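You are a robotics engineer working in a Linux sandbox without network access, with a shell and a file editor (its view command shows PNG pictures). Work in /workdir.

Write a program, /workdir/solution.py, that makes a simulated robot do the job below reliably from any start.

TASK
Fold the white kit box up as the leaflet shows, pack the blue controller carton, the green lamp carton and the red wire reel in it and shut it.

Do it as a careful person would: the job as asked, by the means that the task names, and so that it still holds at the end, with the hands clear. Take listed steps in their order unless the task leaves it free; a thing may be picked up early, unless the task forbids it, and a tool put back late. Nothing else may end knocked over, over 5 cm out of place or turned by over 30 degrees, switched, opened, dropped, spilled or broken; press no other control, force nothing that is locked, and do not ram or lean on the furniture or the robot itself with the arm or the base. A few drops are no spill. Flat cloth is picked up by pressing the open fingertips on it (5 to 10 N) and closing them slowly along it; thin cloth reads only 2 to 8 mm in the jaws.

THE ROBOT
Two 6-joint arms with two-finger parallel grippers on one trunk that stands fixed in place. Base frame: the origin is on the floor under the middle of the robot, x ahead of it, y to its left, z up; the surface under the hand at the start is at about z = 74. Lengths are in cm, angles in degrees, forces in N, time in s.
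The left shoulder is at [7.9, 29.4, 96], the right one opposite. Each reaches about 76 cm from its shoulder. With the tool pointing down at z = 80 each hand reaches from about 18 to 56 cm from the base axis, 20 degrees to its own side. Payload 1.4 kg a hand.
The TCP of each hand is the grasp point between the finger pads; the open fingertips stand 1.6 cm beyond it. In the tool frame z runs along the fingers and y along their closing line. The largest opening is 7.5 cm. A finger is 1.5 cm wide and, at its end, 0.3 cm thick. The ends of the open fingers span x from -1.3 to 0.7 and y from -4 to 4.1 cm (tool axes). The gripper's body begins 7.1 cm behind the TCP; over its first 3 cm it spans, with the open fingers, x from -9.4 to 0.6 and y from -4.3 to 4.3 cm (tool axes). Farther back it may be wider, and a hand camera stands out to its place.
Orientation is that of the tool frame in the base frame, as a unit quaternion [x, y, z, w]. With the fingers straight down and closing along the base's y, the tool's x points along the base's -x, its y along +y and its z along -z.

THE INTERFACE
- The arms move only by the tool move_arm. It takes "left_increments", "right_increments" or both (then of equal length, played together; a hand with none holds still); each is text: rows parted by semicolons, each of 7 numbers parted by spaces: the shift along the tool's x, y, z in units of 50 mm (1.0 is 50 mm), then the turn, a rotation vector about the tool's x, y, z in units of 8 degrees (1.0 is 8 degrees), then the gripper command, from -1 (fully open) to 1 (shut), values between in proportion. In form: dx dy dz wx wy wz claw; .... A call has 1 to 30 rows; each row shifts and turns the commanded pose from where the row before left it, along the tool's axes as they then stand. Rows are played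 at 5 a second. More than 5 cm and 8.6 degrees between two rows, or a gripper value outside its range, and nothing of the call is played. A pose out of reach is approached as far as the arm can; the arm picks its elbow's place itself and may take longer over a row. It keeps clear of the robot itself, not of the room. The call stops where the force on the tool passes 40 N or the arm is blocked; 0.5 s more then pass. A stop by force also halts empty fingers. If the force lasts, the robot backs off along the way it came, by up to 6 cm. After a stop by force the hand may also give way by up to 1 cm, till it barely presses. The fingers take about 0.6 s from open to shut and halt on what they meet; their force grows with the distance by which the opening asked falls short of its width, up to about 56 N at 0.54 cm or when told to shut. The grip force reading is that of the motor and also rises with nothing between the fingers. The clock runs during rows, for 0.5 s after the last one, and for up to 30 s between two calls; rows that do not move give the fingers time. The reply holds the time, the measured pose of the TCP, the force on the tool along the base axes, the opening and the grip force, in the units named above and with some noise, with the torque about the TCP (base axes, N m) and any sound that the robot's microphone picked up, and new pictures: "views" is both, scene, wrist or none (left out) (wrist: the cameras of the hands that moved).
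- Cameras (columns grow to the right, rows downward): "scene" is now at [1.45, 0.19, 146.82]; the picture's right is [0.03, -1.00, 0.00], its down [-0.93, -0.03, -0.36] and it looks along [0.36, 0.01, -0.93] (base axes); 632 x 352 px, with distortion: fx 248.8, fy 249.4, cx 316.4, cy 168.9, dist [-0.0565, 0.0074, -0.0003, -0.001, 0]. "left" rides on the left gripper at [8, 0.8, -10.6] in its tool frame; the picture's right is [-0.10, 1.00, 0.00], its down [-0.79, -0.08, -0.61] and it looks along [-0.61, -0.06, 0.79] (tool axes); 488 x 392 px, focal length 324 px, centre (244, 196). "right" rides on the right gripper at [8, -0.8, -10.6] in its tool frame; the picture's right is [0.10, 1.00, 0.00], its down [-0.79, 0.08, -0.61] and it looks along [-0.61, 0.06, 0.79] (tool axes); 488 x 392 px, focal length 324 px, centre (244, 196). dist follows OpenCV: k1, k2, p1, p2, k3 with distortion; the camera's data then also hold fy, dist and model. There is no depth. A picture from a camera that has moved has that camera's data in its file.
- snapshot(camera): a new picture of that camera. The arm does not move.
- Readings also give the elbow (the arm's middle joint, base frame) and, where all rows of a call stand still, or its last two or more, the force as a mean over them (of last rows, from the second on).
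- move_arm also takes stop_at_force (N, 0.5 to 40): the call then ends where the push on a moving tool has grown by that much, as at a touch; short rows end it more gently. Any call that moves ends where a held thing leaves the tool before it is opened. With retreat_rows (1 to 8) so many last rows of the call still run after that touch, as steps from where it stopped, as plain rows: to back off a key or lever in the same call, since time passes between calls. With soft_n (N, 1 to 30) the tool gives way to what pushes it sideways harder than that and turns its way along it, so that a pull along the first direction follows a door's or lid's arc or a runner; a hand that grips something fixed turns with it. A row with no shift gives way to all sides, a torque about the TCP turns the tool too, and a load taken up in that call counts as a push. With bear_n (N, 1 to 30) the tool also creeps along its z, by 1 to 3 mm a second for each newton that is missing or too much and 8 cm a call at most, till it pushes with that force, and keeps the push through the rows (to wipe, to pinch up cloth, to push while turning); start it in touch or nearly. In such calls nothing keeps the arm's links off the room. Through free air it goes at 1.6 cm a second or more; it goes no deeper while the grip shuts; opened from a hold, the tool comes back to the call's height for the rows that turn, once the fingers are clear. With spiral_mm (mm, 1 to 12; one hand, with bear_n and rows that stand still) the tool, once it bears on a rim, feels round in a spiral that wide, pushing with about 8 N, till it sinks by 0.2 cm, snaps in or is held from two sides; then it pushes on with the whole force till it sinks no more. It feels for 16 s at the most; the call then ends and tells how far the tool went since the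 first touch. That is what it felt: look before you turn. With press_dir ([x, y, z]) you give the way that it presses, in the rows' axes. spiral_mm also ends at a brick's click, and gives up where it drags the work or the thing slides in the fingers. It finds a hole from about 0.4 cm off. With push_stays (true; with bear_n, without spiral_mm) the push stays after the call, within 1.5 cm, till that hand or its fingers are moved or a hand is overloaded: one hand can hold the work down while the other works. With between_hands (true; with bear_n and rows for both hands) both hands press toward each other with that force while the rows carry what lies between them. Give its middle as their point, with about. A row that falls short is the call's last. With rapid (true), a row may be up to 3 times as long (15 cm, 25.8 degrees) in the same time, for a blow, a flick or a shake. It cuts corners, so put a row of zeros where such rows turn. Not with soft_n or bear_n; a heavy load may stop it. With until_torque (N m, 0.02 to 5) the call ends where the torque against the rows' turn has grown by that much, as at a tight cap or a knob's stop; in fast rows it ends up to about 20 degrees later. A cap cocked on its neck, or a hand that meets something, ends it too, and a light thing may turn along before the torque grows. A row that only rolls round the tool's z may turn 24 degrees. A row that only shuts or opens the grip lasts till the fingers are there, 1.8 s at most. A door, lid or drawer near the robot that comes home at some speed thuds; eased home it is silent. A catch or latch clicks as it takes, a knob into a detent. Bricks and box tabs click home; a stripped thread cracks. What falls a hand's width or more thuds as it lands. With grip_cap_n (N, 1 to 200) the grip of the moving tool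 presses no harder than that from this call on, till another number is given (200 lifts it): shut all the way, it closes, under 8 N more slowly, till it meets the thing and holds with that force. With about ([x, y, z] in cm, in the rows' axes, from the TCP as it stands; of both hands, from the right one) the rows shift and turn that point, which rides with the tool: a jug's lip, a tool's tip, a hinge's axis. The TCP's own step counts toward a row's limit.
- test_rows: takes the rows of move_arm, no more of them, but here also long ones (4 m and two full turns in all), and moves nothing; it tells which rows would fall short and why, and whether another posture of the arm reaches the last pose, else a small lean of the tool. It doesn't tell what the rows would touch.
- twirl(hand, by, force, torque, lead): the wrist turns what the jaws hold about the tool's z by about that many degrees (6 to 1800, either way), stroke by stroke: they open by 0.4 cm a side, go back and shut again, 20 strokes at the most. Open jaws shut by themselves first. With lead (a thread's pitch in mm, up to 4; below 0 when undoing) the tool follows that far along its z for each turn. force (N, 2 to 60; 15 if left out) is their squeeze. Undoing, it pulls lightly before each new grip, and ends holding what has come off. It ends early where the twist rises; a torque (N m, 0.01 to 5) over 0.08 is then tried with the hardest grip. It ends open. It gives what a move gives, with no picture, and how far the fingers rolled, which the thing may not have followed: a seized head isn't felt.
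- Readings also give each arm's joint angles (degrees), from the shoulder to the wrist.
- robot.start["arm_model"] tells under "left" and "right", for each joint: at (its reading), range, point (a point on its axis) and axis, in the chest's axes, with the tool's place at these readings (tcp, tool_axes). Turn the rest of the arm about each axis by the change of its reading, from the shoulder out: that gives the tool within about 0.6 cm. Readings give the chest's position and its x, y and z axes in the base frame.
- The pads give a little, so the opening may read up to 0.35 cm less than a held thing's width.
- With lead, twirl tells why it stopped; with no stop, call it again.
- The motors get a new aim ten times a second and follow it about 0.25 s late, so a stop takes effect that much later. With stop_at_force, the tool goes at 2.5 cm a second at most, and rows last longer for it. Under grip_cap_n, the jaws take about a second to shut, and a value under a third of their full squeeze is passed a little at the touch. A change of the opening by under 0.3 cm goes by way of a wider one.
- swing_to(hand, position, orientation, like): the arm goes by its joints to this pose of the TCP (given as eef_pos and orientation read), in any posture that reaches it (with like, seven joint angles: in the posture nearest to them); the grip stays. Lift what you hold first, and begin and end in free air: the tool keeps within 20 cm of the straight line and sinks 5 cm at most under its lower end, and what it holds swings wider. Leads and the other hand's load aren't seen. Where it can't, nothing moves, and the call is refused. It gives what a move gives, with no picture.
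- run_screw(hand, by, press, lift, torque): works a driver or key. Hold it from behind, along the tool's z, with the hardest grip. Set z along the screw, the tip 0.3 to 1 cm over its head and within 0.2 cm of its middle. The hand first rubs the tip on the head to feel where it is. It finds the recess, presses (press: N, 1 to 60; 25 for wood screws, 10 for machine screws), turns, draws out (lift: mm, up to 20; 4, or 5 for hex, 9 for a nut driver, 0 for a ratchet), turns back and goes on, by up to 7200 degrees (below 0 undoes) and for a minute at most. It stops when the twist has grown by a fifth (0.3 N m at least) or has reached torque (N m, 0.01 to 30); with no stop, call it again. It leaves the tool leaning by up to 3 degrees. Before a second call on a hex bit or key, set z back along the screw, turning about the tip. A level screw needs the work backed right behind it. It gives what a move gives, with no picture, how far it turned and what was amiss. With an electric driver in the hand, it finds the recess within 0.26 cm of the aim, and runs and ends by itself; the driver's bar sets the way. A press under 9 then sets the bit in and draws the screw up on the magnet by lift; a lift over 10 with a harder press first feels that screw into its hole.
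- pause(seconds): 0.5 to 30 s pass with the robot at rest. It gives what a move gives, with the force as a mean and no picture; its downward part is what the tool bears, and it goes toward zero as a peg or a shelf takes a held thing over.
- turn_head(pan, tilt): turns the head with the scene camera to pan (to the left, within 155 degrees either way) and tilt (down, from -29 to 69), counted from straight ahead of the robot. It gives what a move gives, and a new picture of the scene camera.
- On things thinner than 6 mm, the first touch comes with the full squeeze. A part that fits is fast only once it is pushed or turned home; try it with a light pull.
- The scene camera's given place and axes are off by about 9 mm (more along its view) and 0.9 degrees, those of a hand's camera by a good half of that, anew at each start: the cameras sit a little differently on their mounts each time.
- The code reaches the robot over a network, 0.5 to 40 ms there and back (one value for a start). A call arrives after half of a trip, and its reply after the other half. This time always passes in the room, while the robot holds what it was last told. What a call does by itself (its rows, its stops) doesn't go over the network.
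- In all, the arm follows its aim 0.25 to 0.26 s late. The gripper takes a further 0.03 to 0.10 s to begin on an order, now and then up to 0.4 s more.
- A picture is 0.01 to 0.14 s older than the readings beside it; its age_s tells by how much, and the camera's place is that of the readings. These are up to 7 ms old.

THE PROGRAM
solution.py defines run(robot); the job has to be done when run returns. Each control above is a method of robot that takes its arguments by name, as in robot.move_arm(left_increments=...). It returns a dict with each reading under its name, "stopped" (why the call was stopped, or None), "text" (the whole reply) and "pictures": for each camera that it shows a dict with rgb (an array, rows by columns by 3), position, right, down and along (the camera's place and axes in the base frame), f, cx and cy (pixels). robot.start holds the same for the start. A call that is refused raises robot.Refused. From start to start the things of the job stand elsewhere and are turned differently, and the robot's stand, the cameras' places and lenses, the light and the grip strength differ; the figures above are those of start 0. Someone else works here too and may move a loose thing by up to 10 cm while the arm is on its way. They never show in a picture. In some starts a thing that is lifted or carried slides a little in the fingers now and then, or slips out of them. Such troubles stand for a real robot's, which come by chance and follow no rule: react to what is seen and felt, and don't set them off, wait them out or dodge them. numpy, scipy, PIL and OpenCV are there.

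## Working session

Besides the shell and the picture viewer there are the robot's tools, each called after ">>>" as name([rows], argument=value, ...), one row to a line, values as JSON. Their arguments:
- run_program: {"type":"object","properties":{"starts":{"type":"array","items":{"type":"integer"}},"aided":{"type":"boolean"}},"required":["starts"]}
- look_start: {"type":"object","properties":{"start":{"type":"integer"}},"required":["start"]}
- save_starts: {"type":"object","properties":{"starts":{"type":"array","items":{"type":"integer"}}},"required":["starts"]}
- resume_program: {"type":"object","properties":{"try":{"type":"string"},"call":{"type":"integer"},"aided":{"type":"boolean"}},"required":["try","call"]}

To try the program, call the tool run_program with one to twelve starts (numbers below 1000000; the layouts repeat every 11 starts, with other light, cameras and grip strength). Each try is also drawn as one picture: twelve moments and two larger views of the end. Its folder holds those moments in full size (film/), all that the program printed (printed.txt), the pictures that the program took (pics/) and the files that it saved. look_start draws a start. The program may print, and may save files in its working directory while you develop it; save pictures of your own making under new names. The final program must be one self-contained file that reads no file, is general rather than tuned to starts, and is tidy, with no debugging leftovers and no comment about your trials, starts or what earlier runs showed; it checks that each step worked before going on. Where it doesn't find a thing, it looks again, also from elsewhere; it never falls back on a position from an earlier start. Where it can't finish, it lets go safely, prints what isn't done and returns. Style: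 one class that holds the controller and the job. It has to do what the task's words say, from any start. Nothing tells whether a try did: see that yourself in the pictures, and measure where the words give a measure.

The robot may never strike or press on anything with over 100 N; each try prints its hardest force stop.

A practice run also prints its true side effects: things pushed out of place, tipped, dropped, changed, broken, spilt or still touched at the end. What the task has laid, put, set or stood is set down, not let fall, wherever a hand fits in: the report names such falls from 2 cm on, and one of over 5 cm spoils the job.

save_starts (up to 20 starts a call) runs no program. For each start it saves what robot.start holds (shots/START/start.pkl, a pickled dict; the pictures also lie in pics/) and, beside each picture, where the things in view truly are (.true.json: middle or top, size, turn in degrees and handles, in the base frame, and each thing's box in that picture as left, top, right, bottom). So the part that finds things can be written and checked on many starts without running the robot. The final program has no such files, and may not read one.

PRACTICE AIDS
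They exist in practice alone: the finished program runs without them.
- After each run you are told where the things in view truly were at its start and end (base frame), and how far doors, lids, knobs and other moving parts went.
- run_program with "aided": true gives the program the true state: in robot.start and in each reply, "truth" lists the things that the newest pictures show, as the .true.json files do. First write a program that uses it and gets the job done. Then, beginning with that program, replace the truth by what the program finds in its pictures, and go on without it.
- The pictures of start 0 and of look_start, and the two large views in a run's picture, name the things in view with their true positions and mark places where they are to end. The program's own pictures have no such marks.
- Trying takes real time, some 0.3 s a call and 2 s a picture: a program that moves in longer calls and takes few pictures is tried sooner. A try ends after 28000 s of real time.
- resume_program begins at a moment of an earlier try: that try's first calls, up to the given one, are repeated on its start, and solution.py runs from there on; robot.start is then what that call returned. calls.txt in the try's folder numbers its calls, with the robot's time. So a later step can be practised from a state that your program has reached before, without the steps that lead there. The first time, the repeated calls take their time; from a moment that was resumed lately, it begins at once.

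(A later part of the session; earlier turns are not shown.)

```bash
cd /workdir; cat dev/mech.py
```

```text
"""experiment controller: mechanics with truth"""
import numpy as np, pickle, glob
from scipy.spatial.transform import Rotation
np.set_printoptions(precision=2,suppress=True,linewidth=200)
HANDS=('left','right'); SIGN={'left':1,'right':-1}; OTHER={'left':'right','right':'left'}
X,Y,Z=np.eye(3); JOINTS=[0,1,3,4,5,6]; STIFF=np.array([300,210,210,15,15.5,10.5]); TIP=1.6
SHORT={'left side':'LS','right side':'RS','left front ear':'LF','left back ear':'LB','right front ear':'RF','right back ear':'RB','front wall':'FW','wall top':'WT','inner wall':'IW','back wall':'BW','lid':'LID','left lid wing':'LW','right lid wing':'RW','lid flap':'FL'}
def vec(*a): return np.array(a,float)
def unit(v): return np.asarray(v,float)/np.linalg.norm(v)
def turn(axis,deg):
    a=unit(axis);t=np.radians(deg);K=np.array([[0,-a[2],a[1]],[a[2],0,-a[0]],[-a[1],a[0],0]])
    return np.eye(3)+np.sin(t)*K+(1-np.cos(t))*K@K
def rotvec(R): return np.degrees(Rotation.from_matrix(R).as_rotvec())
def from_rotvec(w): return Rotation.from_rotvec(np.radians(w)).as_matrix()
def sin(a): return np.sin(np.radians(a))
def cos(a): return np.cos(np.radians(a))
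def tool(camera,toward=X,lean=0):
    x=unit([camera[0],camera[1],0]); R=np.stack([x,np.cross(-Z,x),-Z],1)
    return turn(np.cross(Z,toward),lean)@R
class Trouble(Exception): pass
class M:
    def __init__(s,robot):
        s.robot=robot; s.f=open('log.txt','a'); s.n=0; s.T={}; s.read={}; s.model={}
        s.note(robot.start)
        for h in HANDS:
            m=robot.start['arm_model'][h]; ax=np.array(m['axis'])[JOINTS]; c=vec(0,0,96)
            s.model[h]=dict(at=np.array(m['at'])[JOINTS],range=np.array(m['range'])[JOINTS],point=np.array(m['point'])[JOINTS]+c,axis=ax/np.linalg.norm(ax,axis=1)[:,None],tcp=m['tcp']+c,axes=Rotation.from_matrix(np.array(m['tool_axes']).T).as_matrix())
        s.aim={h:s.pose(h) for h in HANDS}; s.jaws={h:7.5 for h in HANDS}; s.q={h:np.array(s.read[h+'_joint angles'])[JOINTS] for h in HANDS}
        s.O=np.zeros(3); s.RB=np.eye(3)
    def P(s,*a): print(*a,file=s.f,flush=True)
    def note(s,r):
        s.read.update({k:v for k,v in r.items() if k not in('pictures','truth','arm_model')})
        if r.get('truth'):
            s.cur={}
            for t in r['truth']:
                k=t['name'].replace('white kit box ','').replace('white kit box','box'); k=SHORT.get(k,k.split()[0]); s.T[k]=t; s.cur[k]=t
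        if r.get('pictures'): pickle.dump(r,open('r%03d.pkl'%s.n,'wb'))
    def call(s,name,**kw):
        if (getattr(s.robot,'dry',False) is True):
            s.n+=1
            for h in HANDS:
                p,R=s.aim[h]; s.read[h+'_eef_pos']=p-TIP*R[:,2]; s.read[h+'_orientation']=Rotation.from_matrix(R).as_quat()
                s.read[h+'_ft_force']=vec(0,0,26*(p[2]<74.45)); s.read[h+'_width']=s.jaws[h] or 5
            return {'stopped':None}
        r=getattr(s.robot,name)(**kw); s.n+=1; s.note(r)
        for l in r['text'].split('\n'):
            if name!='snapshot' and not any(l.startswith(k) for k in ('clock','left_','right_','chest','head pan','left joints','right joints','stops so far')): s.P('   !',s.n,l[:170])
        return r
    def save(s): pickle.dump({k:v for k,v in s.__dict__.items() if k not in('robot','f')},open('st%03d.pkl'%s.n,'wb'))
    def load(s,run,n): s.__dict__.update(pickle.load(open(glob.glob('/workdir/runs/%s*/st%03d.pkl'%(run,n))[0],'rb')))
    def A(s):
        b=s.T['box']
        return 'box %.1f %.1f %.1f y%d t%d '%(*b['centre'],b['yaw'],b['tilt'])+' '.join('%s=%.0f'%(k,s.cur[k]['now']) for k in SHORT.values() if k in s.cur and abs(s.cur[k]['now'])>1.5 and (not getattr(s,'show',None) or k in s.show))
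    def rep(s,tag,h):
        s.P(s.n,tag,h[0],(s.RB.T@(s.pose(h)[0]-s.O)).round(1),(s.RB.T@s.read[h+'_ft_force']).round(0),'w%.1f'%s.read[h+'_width'],s.A())
    def look(s,dry=None):
        if dry and (getattr(s.robot,'dry',False) is True): s.T['box']=dict(centre=[*dry[:2],74.1],yaw=dry[2],tilt=0)
        b=s.T['box']; s.O=vec(*b['centre'][:2],74); s.RB=turn(Z,b['yaw'])
    def at(s,*p): return s.O+s.RB@vec(*p)
    def pose(s,h):
        R=Rotation.from_quat(s.read[h+'_orientation']).as_matrix(); return np.array(s.read[h+'_eef_pos'])+TIP*R[:,2],R
    def forward(s,h,q):
        m=s.model[h]; R=np.eye(3); t=np.zeros(3); P=[]; A=[]
        for pt,ax,a in zip(m['point'],m['axis'],q-m['at']):
            P.append(R@pt+t); A.append(R@ax); Ri=turn(ax,a); t=t+R@(pt-Ri@pt); R=R@Ri
        Rt=R@m['axes']; tip=R@m['tcp']+t+TIP*Rt[:,2]
        return tip,Rt,np.vstack([np.cross(A,tip-np.array(P)).T,np.array(A).T])
    def inverse(s,h,p,R,q):
        W=vec(1,1,1,20,20,20); lo,hi=s.model[h]['range'].T
        for _ in range(60):
            pc,Rc,J=s.forward(h,q); e=np.r_[p-pc,np.radians(rotvec(R@Rc.T))]*W
            if np.linalg.norm(e)<0.01: return q
            J=J*W[:,None]; d=np.degrees(np.linalg.solve(J.T@J+0.5*np.eye(6),J.T@e))
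            q=np.clip(q+d*min(1,20/abs(d).max()),lo+1,hi-1)
        return q if np.linalg.norm(e)<0.1 else None
    def rows(s,h,path,step,ang):
        rows=[]; p,R=s.aim[h]; q=s.q[h]; w=s.jaws[h]
        for p1,R1,*rest in path:
            if rest: w=rest[0]
            wv=rotvec(R.T@R1); n=int(max(1,np.ceil(np.linalg.norm(p1-p)/step),np.ceil(np.linalg.norm(wv)/ang)))
            a=p-TIP*R[:,2]; Ra=R
            for k in range(1,n+1):
                Rb=R@from_rotvec(wv*k/n); pb=p+(p1-p)*k/n; b=pb-TIP*Rb[:,2]
                q1=s.inverse(h,pb,Rb,q)
                if q1 is None: raise Trouble('%s cannot reach %s z=%s from %s'%(h,pb,Rb[:,2],q))
                q=q1; rows.append([*(Ra.T@(b-a)/5),*(wv/n/8),1-w/3.75]); a,Ra=b,Rb
            p,R=p1,R1
        return rows,(p,R),q,w
    def move(s,paths,step=3.5,ang=8,hold=0,**kw):
        plans={h:s.rows(h,p,step,ang) for h,p in paths.items()}; n=max(len(p[0]) for p in plans.values())+hold
        for h,(rows,aim,q,w) in plans.items():
            rows+=[[0]*6+[1-w/3.75]]*(n-len(rows)); s.aim[h],s.q[h],s.jaws[h]=aim,q,w
        for i in range(0,n,30):
            r=s.call('move_arm',**{h+'_increments':';'.join(' '.join('%.5f'%v for v in row) for row in p[0][i:i+30]) for h,p in plans.items()},**kw)
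            bad=r['stopped'] or 'out of reach' in r.get('text','')
            if bad:
                for h in (HANDS if r['stopped'] else plans): s.aim[h]=s.pose(h); s.q[h]=np.array(s.read[h+'_joint angles'])[JOINTS]
                break
        s.save(); return not bad
    def go(s,h,*path,**kw): return s.move({h:path},**kw)
    def grip(s,h,w,cap=200): return s.go(h,(*s.aim[h],w),hold=1 if w else 4,grip_cap_n=cap)
    def settle(s,h):
        p=s.aim[h]; s.aim[h]=s.pose(h); s.go(h,p,hold=1)
    def loaded(s,h,p,R,F,at=None):
        q=s.inverse(h,p,R,s.q[h])
        if q is None: raise Trouble('%s cannot press at %s z=%s'%(h,p,R[:,2]))
        J=s.forward(h,q)[2]; arm=np.zeros(3) if at is None else at-p
        tau=J.T@np.r_[F/100,np.cross(arm/100,F)]
        return s.forward(h,q+np.degrees(tau/STIFF))[:2]
    def touch(s,h,p,R,dz=0.6):
        s.go(h,(p+dz*Z,R),step=1.5); f0=s.read[h+'_ft_force'][2]
        while s.read[h+'_ft_force'][2]-f0<4.5 and dz>-1.5:
            dz-=0.25; s.go(h,(p+dz*Z,R))
        return dz
    def press(s,h,p,R,F,at=None):
        dz=s.touch(h,p,R)
        ff=0; dz+=0.1
        for _ in range(4):
            miss=F-s.read[h+'_ft_force'][2]
            if abs(miss)<2.5 or (getattr(s.robot,'dry',False) is True): break
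            ff+=0.65*miss; s.go(h,s.loaded(h,p+dz*Z,R,-ff*Z,at),step=0.4)
        return dz,ff
    def up(s,h,z=86,w=None):
        p,R=s.aim[h]; return (vec(p[0],p[1],max(z,p[2])),R,s.jaws[h] if w is None else w)
    def home(s,*hands,z=86):
        s.move({h:[s.up(h,z),(vec(32,SIGN[h]*32,90),tool(-X))] for h in hands})
    # ---- job
    def carry_item(s,h,name,to,yaw=None):
        t=s.T[name]; c=vec(*t['centre'][:2],74); cam=turn(Z,t['yaw'])@X if name!='red' else -X
        out=unit(vec(c[0]-6,c[1]-30*SIGN[h],0)); d=np.hypot(c[0]-6,c[1]-30*SIGN[h])
        if cam@out>0: cam=-cam
        R=tool(cam,-out,max(0,(d-46.5)*2.2))
        s.go(h,(c+6*Z,R,7.5),(c+0.5*Z,R)); s.go(h,(c+0.5*Z,R,0),hold=5,grip_cap_n=12)
        s.go(h,(c+1.3*Z,R),(vec(*to,75.3),R),(vec(*to,74.5),R),step=2.5); s.go(h,(vec(*to,74.5),R,7.5),hold=2); s.go(h,s.up(h,82))
    def drag(s,h,to):
        s.look(); R=tool(-X,Y*SIGN[h],15); p=s.at(0,0,0.3)
        s.go(h,(p+5*Z,R,0)); dz,ff=s.press(h,p,R,10); d=vec(*to,74)-s.O
        for k in np.linspace(0,1,int(np.linalg.norm(d)/4)+2)[1:]:
            s.go(h,s.loaded(h,p+dz*Z+k*d,R,-ff*Z+6*unit(d)),step=1)
        s.go(h,(s.pose(h)[0]+4*Z,R)); s.rep('drag',h)
    def pinch(s,h,hinge,u,L,cap=17,top=35,F=27):
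        v=np.cross(Z,u); cam=-v if v[0]>0 else v; T=lambda a:tool(cam,u,a)
        w=L+1.5; inner=hinge-0.7*u+0.3*Z
        def mid(a,w,inner): R=T(a); return inner+w/2*R[:,1]*np.sign(R[:,1]@u),R
        s.go(h,(mid(4,w,inner)[0]+8*Z,T(0),w),(mid(4,w,inner)[0]+1.5*Z,T(4)),hold=2); s.settle(h)
        dz,ff=s.press(h,*mid(4,w,inner),F,inner); s.rep('press',h)
        inner=inner+dz*Z
        s.go(h,(*s.loaded(h,*mid(4,L+0.6,inner),-ff*Z,inner),0),hold=6,grip_cap_n=cap); s.rep('pinch',h)
        ok=True
        for a in np.linspace(4,-top,10)[1:]:
            w=s.read[h+'_width']; inner=hinge-max(0,w+0.15-L)*u+(0.3+dz)*Z
            ok=s.go(h,s.loaded(h,*mid(a,w,inner),-ff*Z,inner),ang=1.5) and s.read[h+'_width']>L-1.5
            if not ok: break
        s.call('pause',seconds=2); s.rep('rolled',h)
        inner=hinge-0.4*u+(1.2+dz)*Z
        s.go(h,(*mid(a,L+1.5,inner),L+1.5),hold=2,step=0.7); s.go(h,(hinge+L/2*u+6*Z,T(0))); s.rep('free',h)
        return ok
    def hold(s,h,p,lean=30,F=26,z=8):
        R=tool(-X,Y*SIGN[h],lean); s.go(h,(p+z*Z-z*0.3*R[:,2],R,0),grip_cap_n=200); s.go(h,(p+1.5*Z,R),hold=2); s.settle(h); s.press(h,p,R,F); s.rep('hold',h)
    def fold(s,h,hinge,u,L,peak,r=3.4,first=True):
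        v=np.cross(Z,u); cam=-v if v[0]>0 else v
        def arc(a,r=r): return hinge+r*cos(a)*u+(0.15+r*sin(a))*Z,tool(cam,u,np.interp(a,[0,40,70,130,180],[42,38,25,10,10]))
        out=hinge+(L+2)*u
        s.go(h,(out+6*Z,arc(0)[1])); s.grip(h,0); s.go(h,(out+1.2*Z,arc(0)[1]),hold=2); s.settle(h); dz=s.touch(h,out+0.2*Z,arc(0)[1],0.9); s.P('dz',dz,s.pose(h)[0][2]-74)
        s.go(h,(out+(dz+0.75)*Z,arc(0)[1]),(hinge+(L-0.9)*u+(dz+0.75)*Z,arc(0)[1]),step=0.7); s.rep('under',h); hinge=hinge+(dz+0.4)*Z
        s.go(h,arc(20,L-1.1),arc(35,(L-1.1+r)/2),*[arc(a) for a in np.linspace(50,peak,8)],step=0.7,ang=4); s.rep('peak',h); s.call('pause',seconds=3); s.rep('peak',h)
        s.go(h,*[arc(a) for a in np.linspace(peak,70,6)],(hinge+3*u+4*Z,arc(70)[1]),(hinge+3*u+9*Z,arc(70)[1]),step=0.9,ang=5); s.rep('rest',h)
    def span(s,h,poses):
        q=s.model[h]['at']*0+[0,40,80,45,90,0]; n=0
        for p,R in poses:
            if n==0:
                az=np.degrees(np.arctan2(p[1]-30*SIGN[h],p[0]-6)); q[0]=-az*SIGN[h]; q[5]=SIGN[h]*((np.degrees(np.arctan2(R[1,0],R[0,0]))-az)%360-180)
                if abs(q[5])>125: return 0
            q=s.inverse(h,p,R,q)
            if q is None or abs(q[5])>112: break
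            n+=1
        return n
    def travel(s,h,p,R,w,z=86):
        """over the top, rolling by way of the wrist's middle"""
        p0,R0=s.aim[h]; mid=(p0+p)/2; mid[2]=z; a,b=vec(*p0[:2],max(z,p0[2])),vec(*p[:2],z)
        def roll(p,R): return (np.degrees(np.arctan2(R[1,0],R[0,0])-np.arctan2(p[1]-30*SIGN[h],p[0]-6)))%360
        r=(roll(p0,R0)+roll(p,R))/2+np.degrees(np.arctan2(mid[1]-30*SIGN[h],mid[0]-6))
        s.go(h,(a,R0),(mid,tool((cos(r),sin(r))),w),(b,R),(p,R),hold=2)
    def carry(s,to,yaw):
        O,y0=s.O,np.degrees(np.arctan2(s.RB[1,0],s.RB[0,0])); dy=(yaw-y0+180)%360-180; best=None
        for lean in (0,15,-15,25,-25):
          for h in HANDS:
            for sx in (-1,1):
                for y in (0,-3,3):
                    for c in (-1,1):
                        path=[(O+(vec(*to,74)-O)*k+turn(Z,y0+dy*k)@vec(sx*8.65,y,2.7),tool(turn(Z,y0+dy*k)@Y*c,turn(Z,y0+dy*k)@Y,lean)) for k in np.linspace(0,1,11)]
                        n=s.span(h,[(path[0][0]+7.5*Z,path[0][1])]+path+[(path[-1][0]+7.5*Z,path[-1][1])])
                        if best is None or n>best[0]: best=n,h,path,sx,y,c,lean
          if best[0]==13: break
        n,h,path=best[:3]; s.P('carry',n,h,best[3:]); path=path[:n-1]
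        s.travel(h,path[0][0]+4*Z,path[0][1],4,z=84); s.settle(h); s.go(h,path[0]); s.grip(h,0,20)
        s.go(h,*path,step=1.5,ang=5,hold=2); s.grip(h,3); s.go(h,s.up(h,83)); s.rep('carried',h); return h
    def ear(s,h,name,sx,sy,peak=138,r=3.3,deep=2.2):
        hinge=s.at(sx*8.65,sy*6.3,5.1-deep); a0=s.T[name]['now']
        def at(a,c):
            d=turn(Z,sx*sy*a)@(s.RB[:,1]*sy); return hinge+(r+1.3*(c>0))*d,tool(d*c)
        for _ in range(3):
            angles=np.linspace(a0,peak,18)
            n,c=max((s.span(h,[at(a,c) for a in angles]),c) for c in (1,-1)); top=angles[n-1]
            p,R=at(a0,c); s.travel(h,p+3.5*Z,R,3.5,z=82); s.settle(h); s.go(h,(p,R)); s.grip(h,0,45); s.rep('ear %d'%c,h)
            s.go(h,*[at(a,c) for a in angles[:n]],ang=8); s.call('pause',seconds=1.5); s.rep('peak %d'%top,h)
            a0=0.667*(top-18)
            s.go(h,*[at(a,c) for a in np.linspace(top,a0,5)],ang=8); s.grip(h,2.2); s.go(h,s.up(h,82)); s.rep('rest',h)
            if top==peak: break
    def front(s,h):
        u=-s.RB[:,1]; hinge=s.at(0,-6.65,0); v=np.cross(Z,u); cam=-v if v[0]>0 else v; L=10.65
        def dirn(a): return cos(a)*u+sin(a)*Z
        def arc(a,r): return hinge+0.15*Z+r*dirn(a),tool(cam,u,np.interp(a,[0,40,70,100],[42,38,25,15]))
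        out=hinge+(L+2)*u
        s.go(h,(out+6*Z,arc(0,0)[1])); s.grip(h,0); s.go(h,(out+1.2*Z,arc(0,0)[1]),hold=2); s.settle(h); dz=s.touch(h,out+0.2*Z,arc(0,0)[1],0.9); s.P('dz',dz,s.pose(h)[0][2]-74)
        s.go(h,(out+(dz+0.75)*Z,arc(0,0)[1]),(hinge+(L-1.1)*u+(dz+0.75)*Z,arc(0,0)[1]),step=0.7); s.rep('under',h)
        for A in ([10,20],[30,40],[50,60],[70,80],[90,100]):
            s.go(h,*[arc(a,np.interp(a,[0,30,100],[9.5,9,8.8])) for a in A],step=0.7,ang=4); s.rep('up %d'%A[-1],h)
    def roll(s,h):
        u=-s.RB[:,1]; hinge=s.at(0,-6.65,0); v=np.cross(Z,u); cam=-v if v[0]>0 else v
        def dirn(a): return cos(a)*u+sin(a)*Z
        def pose(t,w=None):
            r=np.interp(t,[30,90,180],[3.1,3.6,3.9]); inner=hinge+5.25*Z+0.7*dirn(90+t/2)+r*dirn(90+t)+0.15*dirn(t)
            lean=np.interp(t,[90,150],[15,0]); R=tool(cam,u,lean)
            if w is None: w=((hinge-inner)@u+0.15)/cos(lean)
            return inner+w/2*R[:,1]*np.sign(R[:,1]@u),R,w
        s.go(h,pose(35,0),step=0.7)
        s.go(h,*[pose(35,w) for w in np.arange(0.5,6.1,0.5)],hold=1); s.rep('open',h)
        s.go(h,*[pose(t,6) for t in (50,65,80,90)],step=0.6); s.rep('90',h)
        s.go(h,pose(100,5.5),pose(110,5),step=0.6); s.rep('110',h)
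        for T in ([120,130],[140,150],[158,166],[173,180]):
            s.go(h,*[pose(t) for t in T],step=0.6,grip_cap_n=30); s.rep('%d'%T[-1],h)
        s.call('snapshot',camera='left'); s.call('snapshot',camera='right')
        s.grip(h,0,30); s.rep('shut',h); s.grip(h,2.5); s.rep('open',h); s.go(h,s.up(h,83),views='both'); s.rep('up',h)
    def form(s,h,inside=False):
        u=-s.RB[:,1]; H=s.at(0.5,-6.65,0.15); v=np.cross(Z,u); cam=-v if v[0]>0 else v
        def dirn(a): return cos(a)*u+sin(a)*Z
        def pose(a,lean,back=0):
            I=H+4.3*dirn(a)+0.15*dirn(a+90); w=(H+5.1*dirn(a)-I)@dirn(-lean)+0.15
            return I+w/2*dirn(-lean)+back*dirn(90-lean),tool(cam,u,lean)
        a0=s.T['FW']['now']; l0=90-a0-7
        if not inside: s.go(h,(*pose(a0,l0,8.5),3),hold=2); s.settle(h); s.go(h,pose(a0,l0),step=1.2,hold=1); s.rep('in',h)
        s.grip(h,0,30); s.rep('gripped',h)
        for a,l,F in ((30,l0,5),(22,l0,9),(15,40,10),(13,28,10),(12,15,10),(11,2,10),(10,-10,10)):
            s.go(h,s.loaded(h,*pose(a,l),-F*Z),ang=3,step=0.5); s.rep('form %d %d'%(a,l),h)
        s.call('pause',seconds=2); s.rep('form',h); s.call('snapshot',camera=h)
        s.go(h,pose(20,-5),pose(35,0),ang=4,step=0.7); s.grip(h,3); s.go(h,pose(42,-5,3),pose(42,-10,8),step=1.2); s.rep('formed',h)
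    def roll2(s,h):
        u=-s.RB[:,1]; H=s.at(0,-6.65,0.15); v=np.cross(Z,u); cam=-v if v[0]>0 else v
        def dirn(a): return cos(a)*u+sin(a)*Z
        def pose(a,t,w=None):
            r=np.interp(t,[30,90,180],[3.1,3.3,3.9]); inner=H+5.1*dirn(a)+0.7*dirn(a+np.interp(t,[60,120,180],[45,85,90]))+r*dirn(a+t)+0.15*dirn(a+t-90)
            lean=np.interp(t,[60,90,150],[20,15,0]); R=tool(cam,u,lean)
            if w is None: w=((H-inner)@u+0.15)/cos(lean)
            return inner+w/2*R[:,1]*np.sign(R[:,1]@u),R,w
        p,R,w=pose(22,60,5.5); s.go(h,(p+6*Z,R,w),(p,R),hold=1); s.settle(h)
        for a,t in ((45,60),(60,70),(75,78),(90,85)): s.go(h,pose(a,t,5.5),step=0.7); s.rep('raise %d'%a,h)
        s.go(h,pose(90,98,5),pose(90,110,4.6),step=0.6); s.rep('110',h)
        for T in ([120,130],[140,150],[158,166],[173,180]):
            s.go(h,*[pose(90,t) for t in T],step=0.6,grip_cap_n=30); s.rep('%d'%T[-1],h)
        s.grip(h,0,30); s.rep('shut',h); s.call('snapshot',camera='left'); s.grip(h,2.5); s.rep('open',h)
    def follow(s,h,steps,tag='',tol=0.45,**kw):
        bias=getattr(s,'bias',np.zeros(3))
        for k,(p,R,F) in enumerate(steps):
            want=p+0.08*F*[1,1,0]
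            for _ in range(4):
                s.go(h,s.loaded(h,want+bias,R,F),step=0.7,ang=4,**kw); err=(want-s.pose(h)[0])*[1,1,0]
                if getattr(s.robot,'dry',False) is True: break
                bias=bias+0.8*err*min(1,2/np.linalg.norm(err)); s.rep(tag+' %d e=%s'%(k,(s.RB.T@err)[:2].round(1)),h)
                if np.linalg.norm(err)<tol+0.3: break
        s.bias=bias
    def fold2(s,h,hinge,u,L,peak,r=3.0,T=18):
        v=np.cross(Z,u); cam=-v if v[0]>0 else v
        def arc(a,r=r): return hinge+r*cos(a)*u+(0.15+r*sin(a))*Z+0.3*(sin(a)*u-cos(a)*Z)*(a>30),tool(cam,u,np.interp(a,[0,40,70,130,180],[42,38,25,10,10])),T/r*(cos(a)*Z-sin(a)*u)
        out=hinge+(L+2)*u
        s.go(h,(out+6*Z,arc(0)[1])); s.grip(h,0); s.go(h,(out+1.2*Z,arc(0)[1]),hold=2); s.settle(h); dz=s.touch(h,out+0.2*Z,arc(0)[1],0.9); s.P('dz',dz,s.pose(h)[0][2]-74)
        s.go(h,(out+(dz+0.75)*Z,arc(0)[1]),(hinge+(L-0.9)*u+(dz+0.75)*Z,arc(0)[1]),step=0.7); s.rep('under',h); hinge=hinge+(dz+0.5)*Z
        s.go(h,arc(20,L-1.1)[:2],step=0.7); s.bias=np.zeros(3)
        s.follow(h,[arc(a) for a in np.linspace(40,peak,7)],'arc'); s.call('pause',seconds=3); s.rep('peak',h)
        s.go(h,*[arc(a)[:2] for a in np.linspace(peak,70,6)],(hinge+3*u+4*Z,arc(70)[1]),(hinge+3*u+9*Z,arc(70)[1]),step=0.9,ang=5); s.rep('rest',h)
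    def pack(s,h,name,to,along):
        t=s.T[name]; c=vec(*t['centre'][:2],74); best=None
        for k in (1,-1):
            cam=turn(Z,t['yaw'])@X*k if name!='red' else -X
            for k2 in (1,-1):
                a=[(c+z*Z,tool(cam)) for z in (8,0.5,8)]; b=[(to+z*Z,tool(along*k2)) for z in (9,0.8)]
                n=s.span(h,a)+s.span(h,b)
                if best is None or n>best[0]: best=n,a,b
        n,a,b=best; s.P(name,n)
        s.travel(h,*a[0],7.5,z=83); s.settle(h); s.go(h,a[1]); s.go(h,(*a[1],0),hold=5,grip_cap_n=12); w=s.read[h+'_width']
        s.travel(h,*b[0],0,z=83); s.settle(h); s.go(h,b[1],step=1.5,hold=2); s.rep('down',h); s.grip(h,w+1.0); s.go(h,s.up(h,83)); s.P(s.RB.T@(s.T[name]['centre']-s.O),s.T[name]['yaw'])
    def lid(s):
        u=s.RB[:,1]; h='right'; cam=s.RB[:,0]; H=s.at(0,6.65,0.15)
        def dirn(a): return cos(a)*u+sin(a)*Z
        def wing(a): return H+8.2*cam+11.5*dirn(a)+1.7*dirn(a+90),tool(u,u,0)
        p,R=wing(0); s.travel(h,p+4*Z,R,3.5,z=83); s.settle(h); s.go(h,(p,R)); s.grip(h,0,12); s.rep('wing',h)
        for A in ((8,16),(24,32),(40,48),(53,58)): s.go(h,*[wing(a) for a in A],step=1.2); s.rep('lift',h)
        s.call('pause',seconds=1.5); s.rep('lifted',h)
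        s.go(h,*[wing(a) for a in np.linspace(58,27,4)],step=1.2); s.grip(h,3); p,R=s.aim[h]; s.go(h,(p-4.5*R[:,2],R),(s.at(6,24,15),tool(u+cam,u,20)),(s.at(0,30,11),tool(cam,u,42))); s.grip(h,0); s.rep('free',h)
        def arc(t,r,lean):
            b=min(t,90); n=dirn(t+90); return H+5.1*dirn(b)+r*dirn(t)-0.3*n,tool(cam,u,lean),20/(r+5.1*(t<=90))*n
        def flank(t,d=4):
            R=tool(cam,u,42); return H+17.15*dirn(t)+d*R[:,2]-(0.2+0.19*d)*dirn(138),R,1.2*dirn(t+90)
        p,R,_=flank(20); s.go(h,(p+5*u,R),(p,R),step=2); s.rep('under',h); s.bias=np.zeros(3)
        s.go(h,*[flank(t)[:2] for t in (30,40,50,58)],step=1.2); s.rep('flank',h)
        s.follow(h,[arc(*a) for a in ((70,7.5,42),(80,6.5,40),(90,6,35),(100,6,30),(112,6,25),(124,6,20),(133,6,20))],'arc')
        s.call('snapshot',camera='scene'); s.call('snapshot',camera='right'); s.save()
        s.follow(h,[arc(144,5.5,20)],'shut'); s.P('TUCK',s.n); s.save()
    def tuck(s):
        u=s.RB[:,1]; h='right'; cam=s.RB[:,0]; H=s.at(0,6.65,5.25); o='left'
        def dirn(a): return cos(a)*u+sin(a)*Z
        def arc(t,r=5.5,F=None): n=dirn(t+90); return H+r*dirn(t)-0.3*n,tool(cam,u,20),(F or 18/r)*n
        R=tool(cam,-u,22); p,R0=s.aim[o]; p=s.pose(o)[0]
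        s.go(o,(p+0.7*Z,s.pose(o)[1]),(s.at(0,-10.5,8.5),R),step=1); s.rep('holder off',o)
        s.follow(h,[arc(151)],'shut')
        hinge=H+12.25*dirn(151)
        def push(f): return hinge+4.3*dirn(151+f)+1.6*R[:,2]-0.55*dirn(22),R,3.8*max(0,f-55)/48*dirn(151+f+90)
        s.go(o,(push(50)[0]-1.2*u+0.5*Z,R),hold=1); s.settle(o); s.rep('ready',o); rb=s.bias; s.bias=np.zeros(3)
        s.follow(o,[push(f) for f in (58,70,82,94,106)],'tuck'); s.bias=rb
        s.call('snapshot',camera='left')
        s.follow(h,[arc(156),arc(160,F=5),arc(164,F=7),arc(168,F=8)],'shut'); s.rep('left',o)
        s.go(o,(s.at(0,-8,7),R),(s.at(0,-14,12),R),step=1); s.rep('left off',o)
        s.follow(h,[arc(173,F=8),arc(178,F=8),arc(182,F=8)],'shut'); s.call('pause',seconds=2); s.rep('down',h)
        s.go(h,s.up(h,84),step=1); s.rep('off',h); s.home('left','right'); s.call('pause',seconds=15); s.call('snapshot',camera='scene'); s.rep('end',h)
```

```bash
cd /workdir; cat solution.py; cat dev/lib.py | sed -n 1,120p; cat dev/sheet.py; ls runs | tail -30; for r in 023 025 031 032 034 035 045; do echo "== $r"; cat runs/${r}_start*/solution.py | head -60; done
```

```text
import sys; sys.path.insert(0,'/workdir/dev')
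from mech import *
def run(robot):
    s=M(robot); s.look()
    s.move({h:[(vec(30,SIGN[h]*34,92),tool(-X))] for h in HANDS}); s.call('turn_head',pan=0,tilt=60)
    for h in HANDS:
        g=SIGN[h]; o=Y*g
        for k,(x,y,z,cam,lean,w) in enumerate([(34,12,88,180,0,7.5),(34,12,79,180,0,5),(42,8,79,180,0,3),(46,14,79,180,0,0),(28,4,79,180,0,0),(36,0,79,180,25,0),(36,-6,79,180,25,0),(36,14,78,180,42,0),(30,14,78,180,42,7.5),(40,8,82,180,-12,3),
                (40,4,81,180-60*g,0,3),(42,6,81,180-100*g,0,3),(40,12,81,180-140*g,0,3),(36,10,81,180-70*g,0,7.5),(34,10,81,180+40*g,0,3),(26,10,84,180,0,3),(46,0,79,180,25,0),(34,12,88,180,0,0)]):
            R=tool((cos(cam),sin(cam)),o,lean); p=vec(x,y*g,z)
            try: s.go(h,(p,R,w),hold=2,views='wrist')
            except Trouble as e: s.P(k,e)
        p=s.at(0,0,0.3); R=tool(-X,o,25); s.go(h,(p+3*Z,R,0),hold=2,views='wrist'); s.press(h,p,R,26); s.go(h,s.aim[h],hold=2,views='wrist')
        s.go(h,s.up(h,84),(vec(30,g*34,92),tool(-X)))
    s.call('snapshot',camera='scene')
import numpy as np, cv2, pickle, os, time
from scipy.spatial.transform import Rotation as Rot
np.set_printoptions(precision=2,suppress=True,linewidth=200)
DOWN=np.diag([-1.,1,-1])
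def rot(axis,deg):
    if isinstance(axis,str): axis=np.eye(3)['xyz'.index(axis)]
    a=np.array(axis,float); return Rot.from_rotvec(a/np.linalg.norm(a)*np.radians(deg)).as_matrix()
def rv(R): return np.degrees(Rot.from_matrix(R).as_rotvec())
J=[0,1,3,4,5,6]
class Kin:
    def __init__(s,m,chest=(0,0,96.)):
        s.at=np.array(m['at'])[J]; s.rng=np.array(m['range'])[J]
        s.pt=np.array(m['point'])[J]+chest; s.ax=np.array(m['axis'])[J]; s.ax/=np.linalg.norm(s.ax,axis=1)[:,None]
        s.tcp=np.array(m['tcp'])+chest; s.R0=Rot.from_matrix(np.array(m['tool_axes']).T).as_matrix()
    def fk(s,q,full=False):
        R=np.eye(3);t=np.zeros(3);P=[];A=[]
        for i in range(6):
            P.append(R@s.pt[i]+t);A.append(R@s.ax[i])
            a=s.ax[i];th=np.radians(q[i]-s.at[i]);K=np.array([[0,-a[2],a[1]],[a[2],0,-a[0]],[-a[1],a[0],0]])
            Ri=np.eye(3)+np.sin(th)*K+(1-np.cos(th))*K@K
            t=t+R@(s.pt[i]-Ri@s.pt[i]);R=R@Ri
        p=R@s.tcp+t;Rt=R@s.R0
        if full: return p,Rt,np.array(P),np.array(A)
        return p,Rt
    def jac(s,q):
        p,R,P,A=s.fk(q,True)
        return np.vstack([np.cross(A,p-P).T,A.T])
    def ik(s,p,R,q=None,n=60,clip=True):
        q=np.array(s.at if q is None else q,float)
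        W=np.array([1,1,1,20,20,20.])
        for _ in range(n):
            pc,Rc,P,A=s.fk(q,True)
            e=np.r_[p-pc,Rot.from_matrix(R@Rc.T).as_rotvec()]*W
            if np.linalg.norm(e)<1e-2: break
            Jm=np.vstack([np.cross(A,pc-P).T,A.T])*W[:,None]
            d=np.degrees(np.linalg.solve(Jm.T@Jm+1.0*np.eye(6),Jm.T@e))
            q=q+d*min(1,20/max(abs(d).max(),1e-9))
            if clip: q=np.clip(q,s.rng[:,0],s.rng[:,1])
        return q,np.linalg.norm(e)
def pose(r,h): return np.array(r[h+'_eef_pos'],float),Rot.from_quat(r[h+'_orientation']).as_matrix()
def joints(r,h): return np.array(r[h+'_joint angles'])[J]
def rows_to(p0,R0,p1,R1,g,step=3.0,ang=7.0,n=None):
    w=Rot.from_matrix(R0.T@R1).as_rotvec()
    if n is None: n=int(max(1,np.ceil(np.linalg.norm(p1-p0)/step),np.ceil(np.degrees(np.linalg.norm(w))/ang)))
    rows=[];R=R0
    for i in range(n):
        d=R.T@(p1-p0)/n/5
        rows.append(' '.join('%.5f'%v for v in [*d,*(np.degrees(w)/n/8),g]))
        R=R@Rot.from_rotvec(w/n).as_matrix()
    return rows
class Dev:
    def __init__(s,robot,state=None):
        s.robot=robot; s.r=robot.start; s.f=open('log.txt','a'); s.n=0
        s.cmd={h:pose(s.r,h) for h in ('left','right')}; s.g={'left':-1,'right':-1}; s.T={}; s.hist=[]
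        s.see(s.r)
        s.kin={h:Kin(s.r['arm_model'][h]) for h in s.cmd}; s.q={h:joints(s.r,h) for h in s.cmd}; s.quiet=False
    def P(s,*a): print(*a,file=s.f,flush=True)
    def see(s,r):
        s.r=r
        for t in r.get('truth',[]) or []: s.T[t['name'].replace('white kit box ','').replace('white kit box','box')]=t
        if r.get('pictures'): pickle.dump(r,open('r%03d.pkl'%s.n,'wb'))
    def call(s,name,**kw):
        r=getattr(s.robot,name)(**kw); s.n+=1; s.see(r); return r
    def path(s,h,wps,step=3.0,ang=7.0):
        rows=[]; p,R=s.cmd[h]
        for w in wps:
            p1=np.array(w[0],float); R1=R if len(w)<2 or w[1] is None else w[1]
            if len(w)>2 and w[2] is not None: s.g[h]=w[2]
            new=rows_to(p,R,p1,R1,s.g[h],step,ang,w[3] if len(w)>3 else None); rows+=new
            wv=Rot.from_matrix(R.T@R1).as_rotvec()
            for t in np.linspace(0,1,min(len(new),6)+1)[1:]:
                q,e=s.kin[h].ik(p+(p1-p)*t,R@Rot.from_rotvec(wv*t).as_matrix(),s.q[h]); s.q[h]=q
                if e>0.1: s.P('UNREACHABLE',h,p1,t,q,e); raise SystemExit
            p,R=p1,R1
        s.cmd[h]=(p,R); return rows
    def go(s,left=None,right=None,step=3.0,ang=7.0,hold=0,tag='',**kw):
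        rows={h:s.path(h,w,step,ang) for h,w in (('left',left),('right',right)) if w is not None}
        n=max(map(len,rows.values()))+hold
        for h in rows: rows[h]+=['0 0 0 0 0 0 %f'%s.g[h]]*(n-len(rows[h]))
        views=kw.pop('views',None)
        for i in range(0,n,30):
            a={h+'_increments':';'.join(v[i:i+30]) for h,v in rows.items()}
            if views and i+30>=n: a['views']=views
            r=s.call('move_arm',**a,**kw)
            if r['stopped']: break
        for h in rows:
            pm,Rm=pose(r,h); pc,Rc=s.cmd[h]
            RB=getattr(s,'RB',np.eye(3))
            if not s.quiet or r['stopped']: s.P(s.n,tag,h[0],'err',RB.T@(pm-pc),'rot',(RB.T@rv(Rm@Rc.T)).round(1),'F',(RB.T@r[h+'_ft_force']).round(1),'w',r[h+'_width'])
            s.hist.append((h,s.q[h].copy(),joints(r,h),r[h+'_ft_force'],r[h+'_torque']))
            if r['stopped'] or 'out of reach' in r['text']: s.cmd[h]=(pm,Rm)
        for l in r['text'].split('\n'):
            if not any(l.startswith(k) for k in ('clock','left_','right_','chest','head pan','left joints','right joints','stops so far')): s.P('   !',l[:200])
        return r
def project(cam,P):
    P=np.asarray(P,float)-cam['position']
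    x=P@cam['right'];y=P@cam['down'];z=P@cam['along']
    x=x/z;y=y/z
    if 'dist' in cam:
        k1,k2,p1,p2,k3=cam['dist'];r2=x*x+y*y;k=1+k1*r2+k2*r2*r2+k3*r2**3
        x,y=x*k+2*p1*x*y+p2*(r2+2*x*x),y*k+p1*(r2+2*y*y)+2*p2*x*y
    return np.stack([cam['cx']+cam['f']*x,cam['cy']+cam.get('fy',cam['f'])*y],-1)
def rectify(cam,O,U,V,u0,u1,v0,v1,s,grid=1):
    u=np.arange(u0,u1,1/s);v=np.arange(v1,v0,-1/s)
    P=O+u[None,:,None]*U+v[:,None,None]*V
    m=project(cam,P).astype(np.float32)-0.5
    im=cv2.remap(cam['rgb'][...,::-1],m[...,0],m[...,1],cv2.INTER_CUBIC)
    if grid:
        o=im.copy()
        for a in range(int(np.ceil(u0)),int(u1)+1,grid):
            cv2.line(o,(int((a-u0)*s),0),(int((a-u0)*s),im.shape[0]),(0,255,0) if a%5 else (0,0,255),1)
            cv2.putText(o,str(a),(int((a-u0)*s),12),0,0.4,(0,0,255))
        for a in range(int(np.ceil(v0)),int(v1)+1,grid):
            cv2.line(o,(0,int((v1-a)*s)),(im.shape[1],int((v1-a)*s)),(0,255,0) if a%5 else (0,0,255),1)
            cv2.putText(o,str(a),(0,int((v1-a)*s)),0,0.4,(0,0,255))
        im=cv2.addWeighted(im,0.6,o,0.4,0)
    return im
def ori(z,x):
    z=np.array(z,float);z/=np.linalg.norm(z);x=np.array(x,float);x=x-z*(x@z);x/=np.linalg.norm(x)
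    return np.stack([x,np.cross(z,x),z],1)
import sys,glob,cv2,numpy as np,os
# usage: sheet.py pattern cols scale [flip] ; latest run unless RUN env
run=os.environ.get('RUN') or sorted(glob.glob('/workdir/runs/*'))[-1]
if not run.startswith('/'): run=glob.glob('/workdir/runs/'+run+'*')[0]
fs=[]
for pat in sys.argv[1].split(','): fs+=sorted(glob.glob(run+'/'+pat))
cols=int(sys.argv[2]); sc=float(sys.argv[3]); opt=sys.argv[4:] 
ims=[]
for f in fs:
    im=cv2.imread(f)
    if 'flip' in opt and 'scene' not in f: im=im[::-1,::-1].copy()
    for o in opt:
        if o.startswith('crop=') and ('scene' in f or 'film' in f): a=list(map(int,o[5:].split(','))); im=im[a[1]:a[3],a[0]:a[2]]
        if o.startswith('g='): im=(255*(im/255.)**float(o[2:])).astype(np.uint8)
    s=sc
    if ims and 'scene' in f: s=ims[0].shape[0]/im.shape[0]
    im=cv2.resize(im,None,fx=s,fy=s,interpolation=cv2.INTER_CUBIC)
    cv2.putText(im,os.path.basename(f)[:-4],(3,14),0,0.5,(0,255,255),1); ims.append(im)
H=max(i.shape[0] for i in ims);W=max(i.shape[1] for i in ims)
out=np.zeros((H*((len(ims)+cols-1)//cols),W*cols,3),np.uint8)
for k,im in enumerate(ims): out[k//cols*H:k//cols*H+im.shape[0],k%cols*W:k%cols*W+im.shape[1]]=im
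cv2.imwrite('/workdir/tmp/a.png',out)
020_start0
021_start0
022_start0
023_start0
024_start0
025_start0
026_start0
027_start0
028_start0
029_start0
030_start0
031_start0
032_start0
033_start0
034_start0
035_start0
036_start0
037_start0
038_start0
039_start0
040_start0
041_start0
042_start0
043_start0
044_start0
045_start0
046_start0
046_start14
046_start17
046_start2
== 023
import sys; sys.path.insert(0,'/workdir/dev')
from mech import *
def run(robot):
    s=M(robot); s.load('021',53)
    for h,sg in (('left',-1),('right',1)):
        if sg>0:
            s.look(); s.pinch(h,s.at(sg*8.65,0,0),sg*s.RB[:,0],5.15); s.look()
            s.hold(OTHER[h],s.at(-sg*1.5,0,0.3))
        s.fold(h,s.at(sg*8.65,0,0),sg*s.RB[:,0],5.15,170)
        s.home('left','right'); s.call('snapshot',camera='scene'); s.save()
== 025
import sys; sys.path.insert(0,'/workdir/dev')
from mech import *
def run(robot):
    s=M(robot); s.load('024',142); s.show=['LS','RS','LF','RF','LB','RB','FW','WT','IW']
    s.ear('left','RF',1,-1)
    s.travel('left',vec(32,32,90),tool(-X),0); s.home('right'); s.call('snapshot',camera='scene'); s.look()
    s.hold('left',s.at(0,-10,0.3),F=18)
    s.ear('right','LB',-1,1); s.ear('right','RB',1,1)
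    s.travel('right',vec(32,-32,90),tool(-X),0); s.home('left'); s.call('snapshot',camera='scene'); s.save(); s.look(); s.P('EARS DONE',s.n)
    s.pinch('left',s.at(0,-12.45,0),-s.RB[:,1],4.9); s.call('snapshot',camera='left'); s.save()
== 031
import sys; sys.path.insert(0,'/workdir/dev')
from mech import *
def run(robot):
    s=M(robot); s.load('030',251); h='left'
    s.form(h,True); s.roll2(h)
== 032
import sys; sys.path.insert(0,'/workdir/dev')
from mech import *
def run(robot):
    s=M(robot); s.load('031',276); h='left'
    for dz in (0.4,0.4,0.3):
        p,R=s.aim[h]; s.go(h,(p+dz*Z,R),hold=3); s.rep('up',h)
    for cap in (40,200):
        s.grip(h,0,cap); s.rep('cap %d %.0f'%(cap,s.read['left_grasp_force']),h)
    s.call('snapshot',camera='left'); s.call('snapshot',camera='right')
    s.grip(h,2.5); s.rep('open',h); s.grip(h,4); s.rep('open',h)
== 034
import sys; sys.path.insert(0,'/workdir/dev')
from mech import *
def run(robot):
    s=M(robot); s.load('032',281); h='left'; u=-s.RB[:,1]
    def rep(t): s.P(s.n,t,(s.RB.T@(s.pose(h)[0]-s.O)).round(2),(s.RB.T@s.pose(h)[1][:,2]).round(2),(s.RB.T@s.read[h+'_ft_force']).round(0),s.read[h+'_width'],[s.T[k]['now'] for k in s.show])
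    p,R=s.aim['right']; s.go('right',(p+2*Z,R),(p+9*Z+6*s.RB[:,1],R)); rep('holder off')
    p,R=s.aim[h]; s.grip(h,0,25)
    for l in (-4,-8,-12,0,5,0):
        s.go(h,(p,tool(-X,u,l)),hold=3); rep('lean %d'%l)
    s.grip(h,0,12)
    for dz in (-0.5,-1,-1.5,-2):
        s.go(h,(p+dz*Z,R),hold=3); rep('down %.1f'%dz)
    s.call('snapshot',camera='left')
    s.grip(h,1.6)
    for i in range(6): s.call('pause',seconds=1.5); rep('wait')
== 035
import sys; sys.path.insert(0,'/workdir/dev')
from mech import *
def run(robot):
    s=M(robot); s.load('034',296); s.n=302; h='left'; s.show=['FW','WT','IW','BW','LID','FL']
    s.grip(h,3); s.go(h,s.up(h,82)); s.home('right'); s.call('snapshot',camera='scene'); s.look()
    R=tool(Y); p=s.at(0,-6.2,5.6); s.go(h,(p+3*Z,R,0),(p+1.2*Z,R),hold=2,grip_cap_n=200); s.settle(h); s.press(h,p,R,24); s.rep('top',h)
    s.go(h,(p+3*Z,R)); s.rep('off',h); s.look()
    u=s.RB[:,1]
    s.pinch('right',s.at(0,24,0),u,4.2); s.look(); s.go('right',(s.at(0,32,8),tool(-X,u,30)))
    s.hold('left',s.at(0,15.5,0.3),lean=25)
    s.fold('right',s.at(0,24,0),u,4.2,185,r=2.8)
    p,R=s.aim['left']; s.go('left',(p+2*Z,R),(p+9*Z-2*u,R)); s.home('left','right'); s.call('snapshot',camera='scene'); s.rep('done',h)
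== 045
import sys; sys.path.insert(0,'/workdir/dev')
from mech import *
def run(robot):
    s=M(robot); s.load('035',347); s.show=['BW','LID','FL','LW','RW','LB','RB']
    def clear(o,u): p,R=s.aim[o]; s.go(o,(p+2*Z,R),(p+9*Z-2*u,R)); s.home('left','right'); s.call('snapshot',camera='scene'); s.rep('done',o)
    u=s.RB[:,1]; s.fold2('right',s.at(0,24,0),u,4.2,103); clear('left',u)
    s.look((38.2,2.7,-178)); h=s.carry((48,0),90); s.home(h); s.call('snapshot',camera='scene'); s.look((48,0,90))
    for h,sx in (('left',1),('right',-1)):
        u=s.RB[:,0]*sx; o=OTHER[h]
        for _ in range(3):
            ok=s.pinch(h,s.at(8.2*sx,19.2,0),u,3.95); s.look()
            if ok: break
        s.go(h,(s.at(17*sx,18.5,8),tool(-X,u,30)))
        s.hold(o,s.at(-1*sx,18,0.3),lean=25)
        s.fold2(h,s.at(8.2*sx,18.5,0),u,3.95,168); clear(o,u); s.look()
    h=s.carry((37,3),-180); s.travel(h,vec(32,32*SIGN[h],90),tool(-X),0); s.call('snapshot',camera='scene'); s.look((37,3,-180))
    s.hold('left',s.at(0,-6.2,5.4),F=20,lean=30)
    s.ear('right','LB',-1,1,peak=162); s.ear('right','RB',1,1,peak=162)
    s.travel('right',vec(32,-32,90),tool(-X),0); p,R=s.aim['left']; s.go('left',(p-5*R[:,2],R)); s.home('left'); s.call('snapshot',camera='scene'); s.look(); s.rep('EARS','left')
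    s.pack('left','blue',s.at(-4.3,0.5,0),s.RB[:,1]); s.travel('left',vec(32,32,90),tool(-X),0)
    s.pack('right','green',s.at(3.7,-3.1,0),s.RB[:,0])
    s.pack('right','red',s.at(3.5,1.5,0),s.RB[:,1]); s.travel('right',vec(32,-32,90),tool(-X),0); s.call('snapshot',camera='scene'); s.look(); s.save()
    s.P('LID',s.n); s.show=['BW','LID','FL']
    h='left'; p=s.at(0,-6.3,5.4); R=tool(-X,Y,32)
    s.go(h,(p+6*Z,R,0),grip_cap_n=200); s.go(h,(p+1.5*Z,R),hold=2); s.settle(h); dz,ff=s.press(h,p,R,26); s.rep('hold',h)
    s.go(h,s.loaded(h,p+dz*Z,R,-ff*Z+4*s.RB[:,1]),step=0.4); s.rep('hold',h)
    s.lid(); s.look(); s.tuck()
```

View /workdir/start0/pics/000_scene.png

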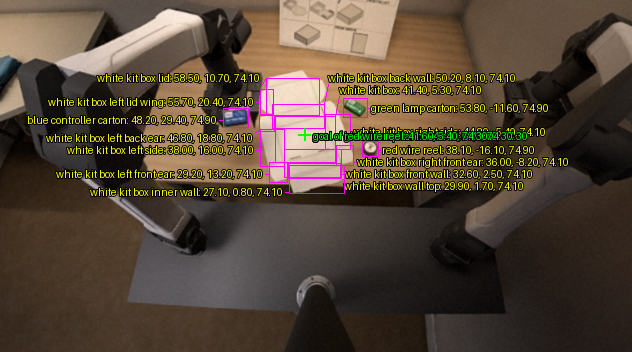

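```bash
cd /workdir; ls runs/046_start0/pics | head -60 | tr '\n' ' '; python3 - <<'E'
import cv2,glob,numpy as np
ims=[]
for s in (0,2,14,17):
    f=sorted(glob.glob('/workdir/runs/046_start%d/pics/*scene.png'%s))
    print(f)
    im=cv2.imread(f[1] if len(f)>2 else f[0]); ims.append(cv2.resize(im,None,fx=1.4,fy=1.4,interpolation=cv2.INTER_CUBIC))
cv2.imwrite('/workdir/tmp/a.png',np.vstack([np.hstack(ims[:2]),np.hstack(ims[2:])]))
E
```

```text
000_left.json 000_left.png 000_right.json 000_right.png 000_scene.json 000_scene.png 002_scene.json 002_scene.png 003_left.json 003_left.png 004_left.json 004_left.png 005_left.json 005_left.png 007_left.json 007_left.png 008_left.json 008_left.png 009_left.json 009_left.png 011_left.json 011_left.png 012_left.json 012_left.png 013_left.json 013_left.png 014_left.json 014_left.png 016_left.json 016_left.png 017_left.json 017_left.png 018_left.json 018_left.png 020_left.json 020_left.png 021_left.json 021_left.png 023_left.json 023_left.png 024_left.json 024_left.png 025_left.json 025_left.png 027_left.json 027_left.png 036_left.json 036_left.png 039_right.json 039_right.png 040_right.json 040_right.png 041_right.json 041_right.png 043_right.json 043_right.png 044_right.json 044_right.png 045_right.json 045_right.png ['/workdir/runs/046_start0/pics/000_scene.png', '/workdir/runs/046_start0/pics/002_scene.png', '/workdir/runs/046_start0/pics/074_scene.png']
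['/workdir/runs/046_start2/pics/000_scene.png', '/workdir/runs/046_start2/pics/002_scene.png', '/workdir/runs/046_start2/pics/075_scene.png']
['/workdir/runs/046_start14/pics/000_scene.png', '/workdir/runs/046_start14/pics/002_scene.png', '/workdir/runs/046_start14/pics/073_scene.png']
['/workdir/runs/046_start17/pics/000_scene.png', '/workdir/runs/046_start17/pics/002_scene.png', '/workdir/runs/046_start17/pics/076_scene.png']
```

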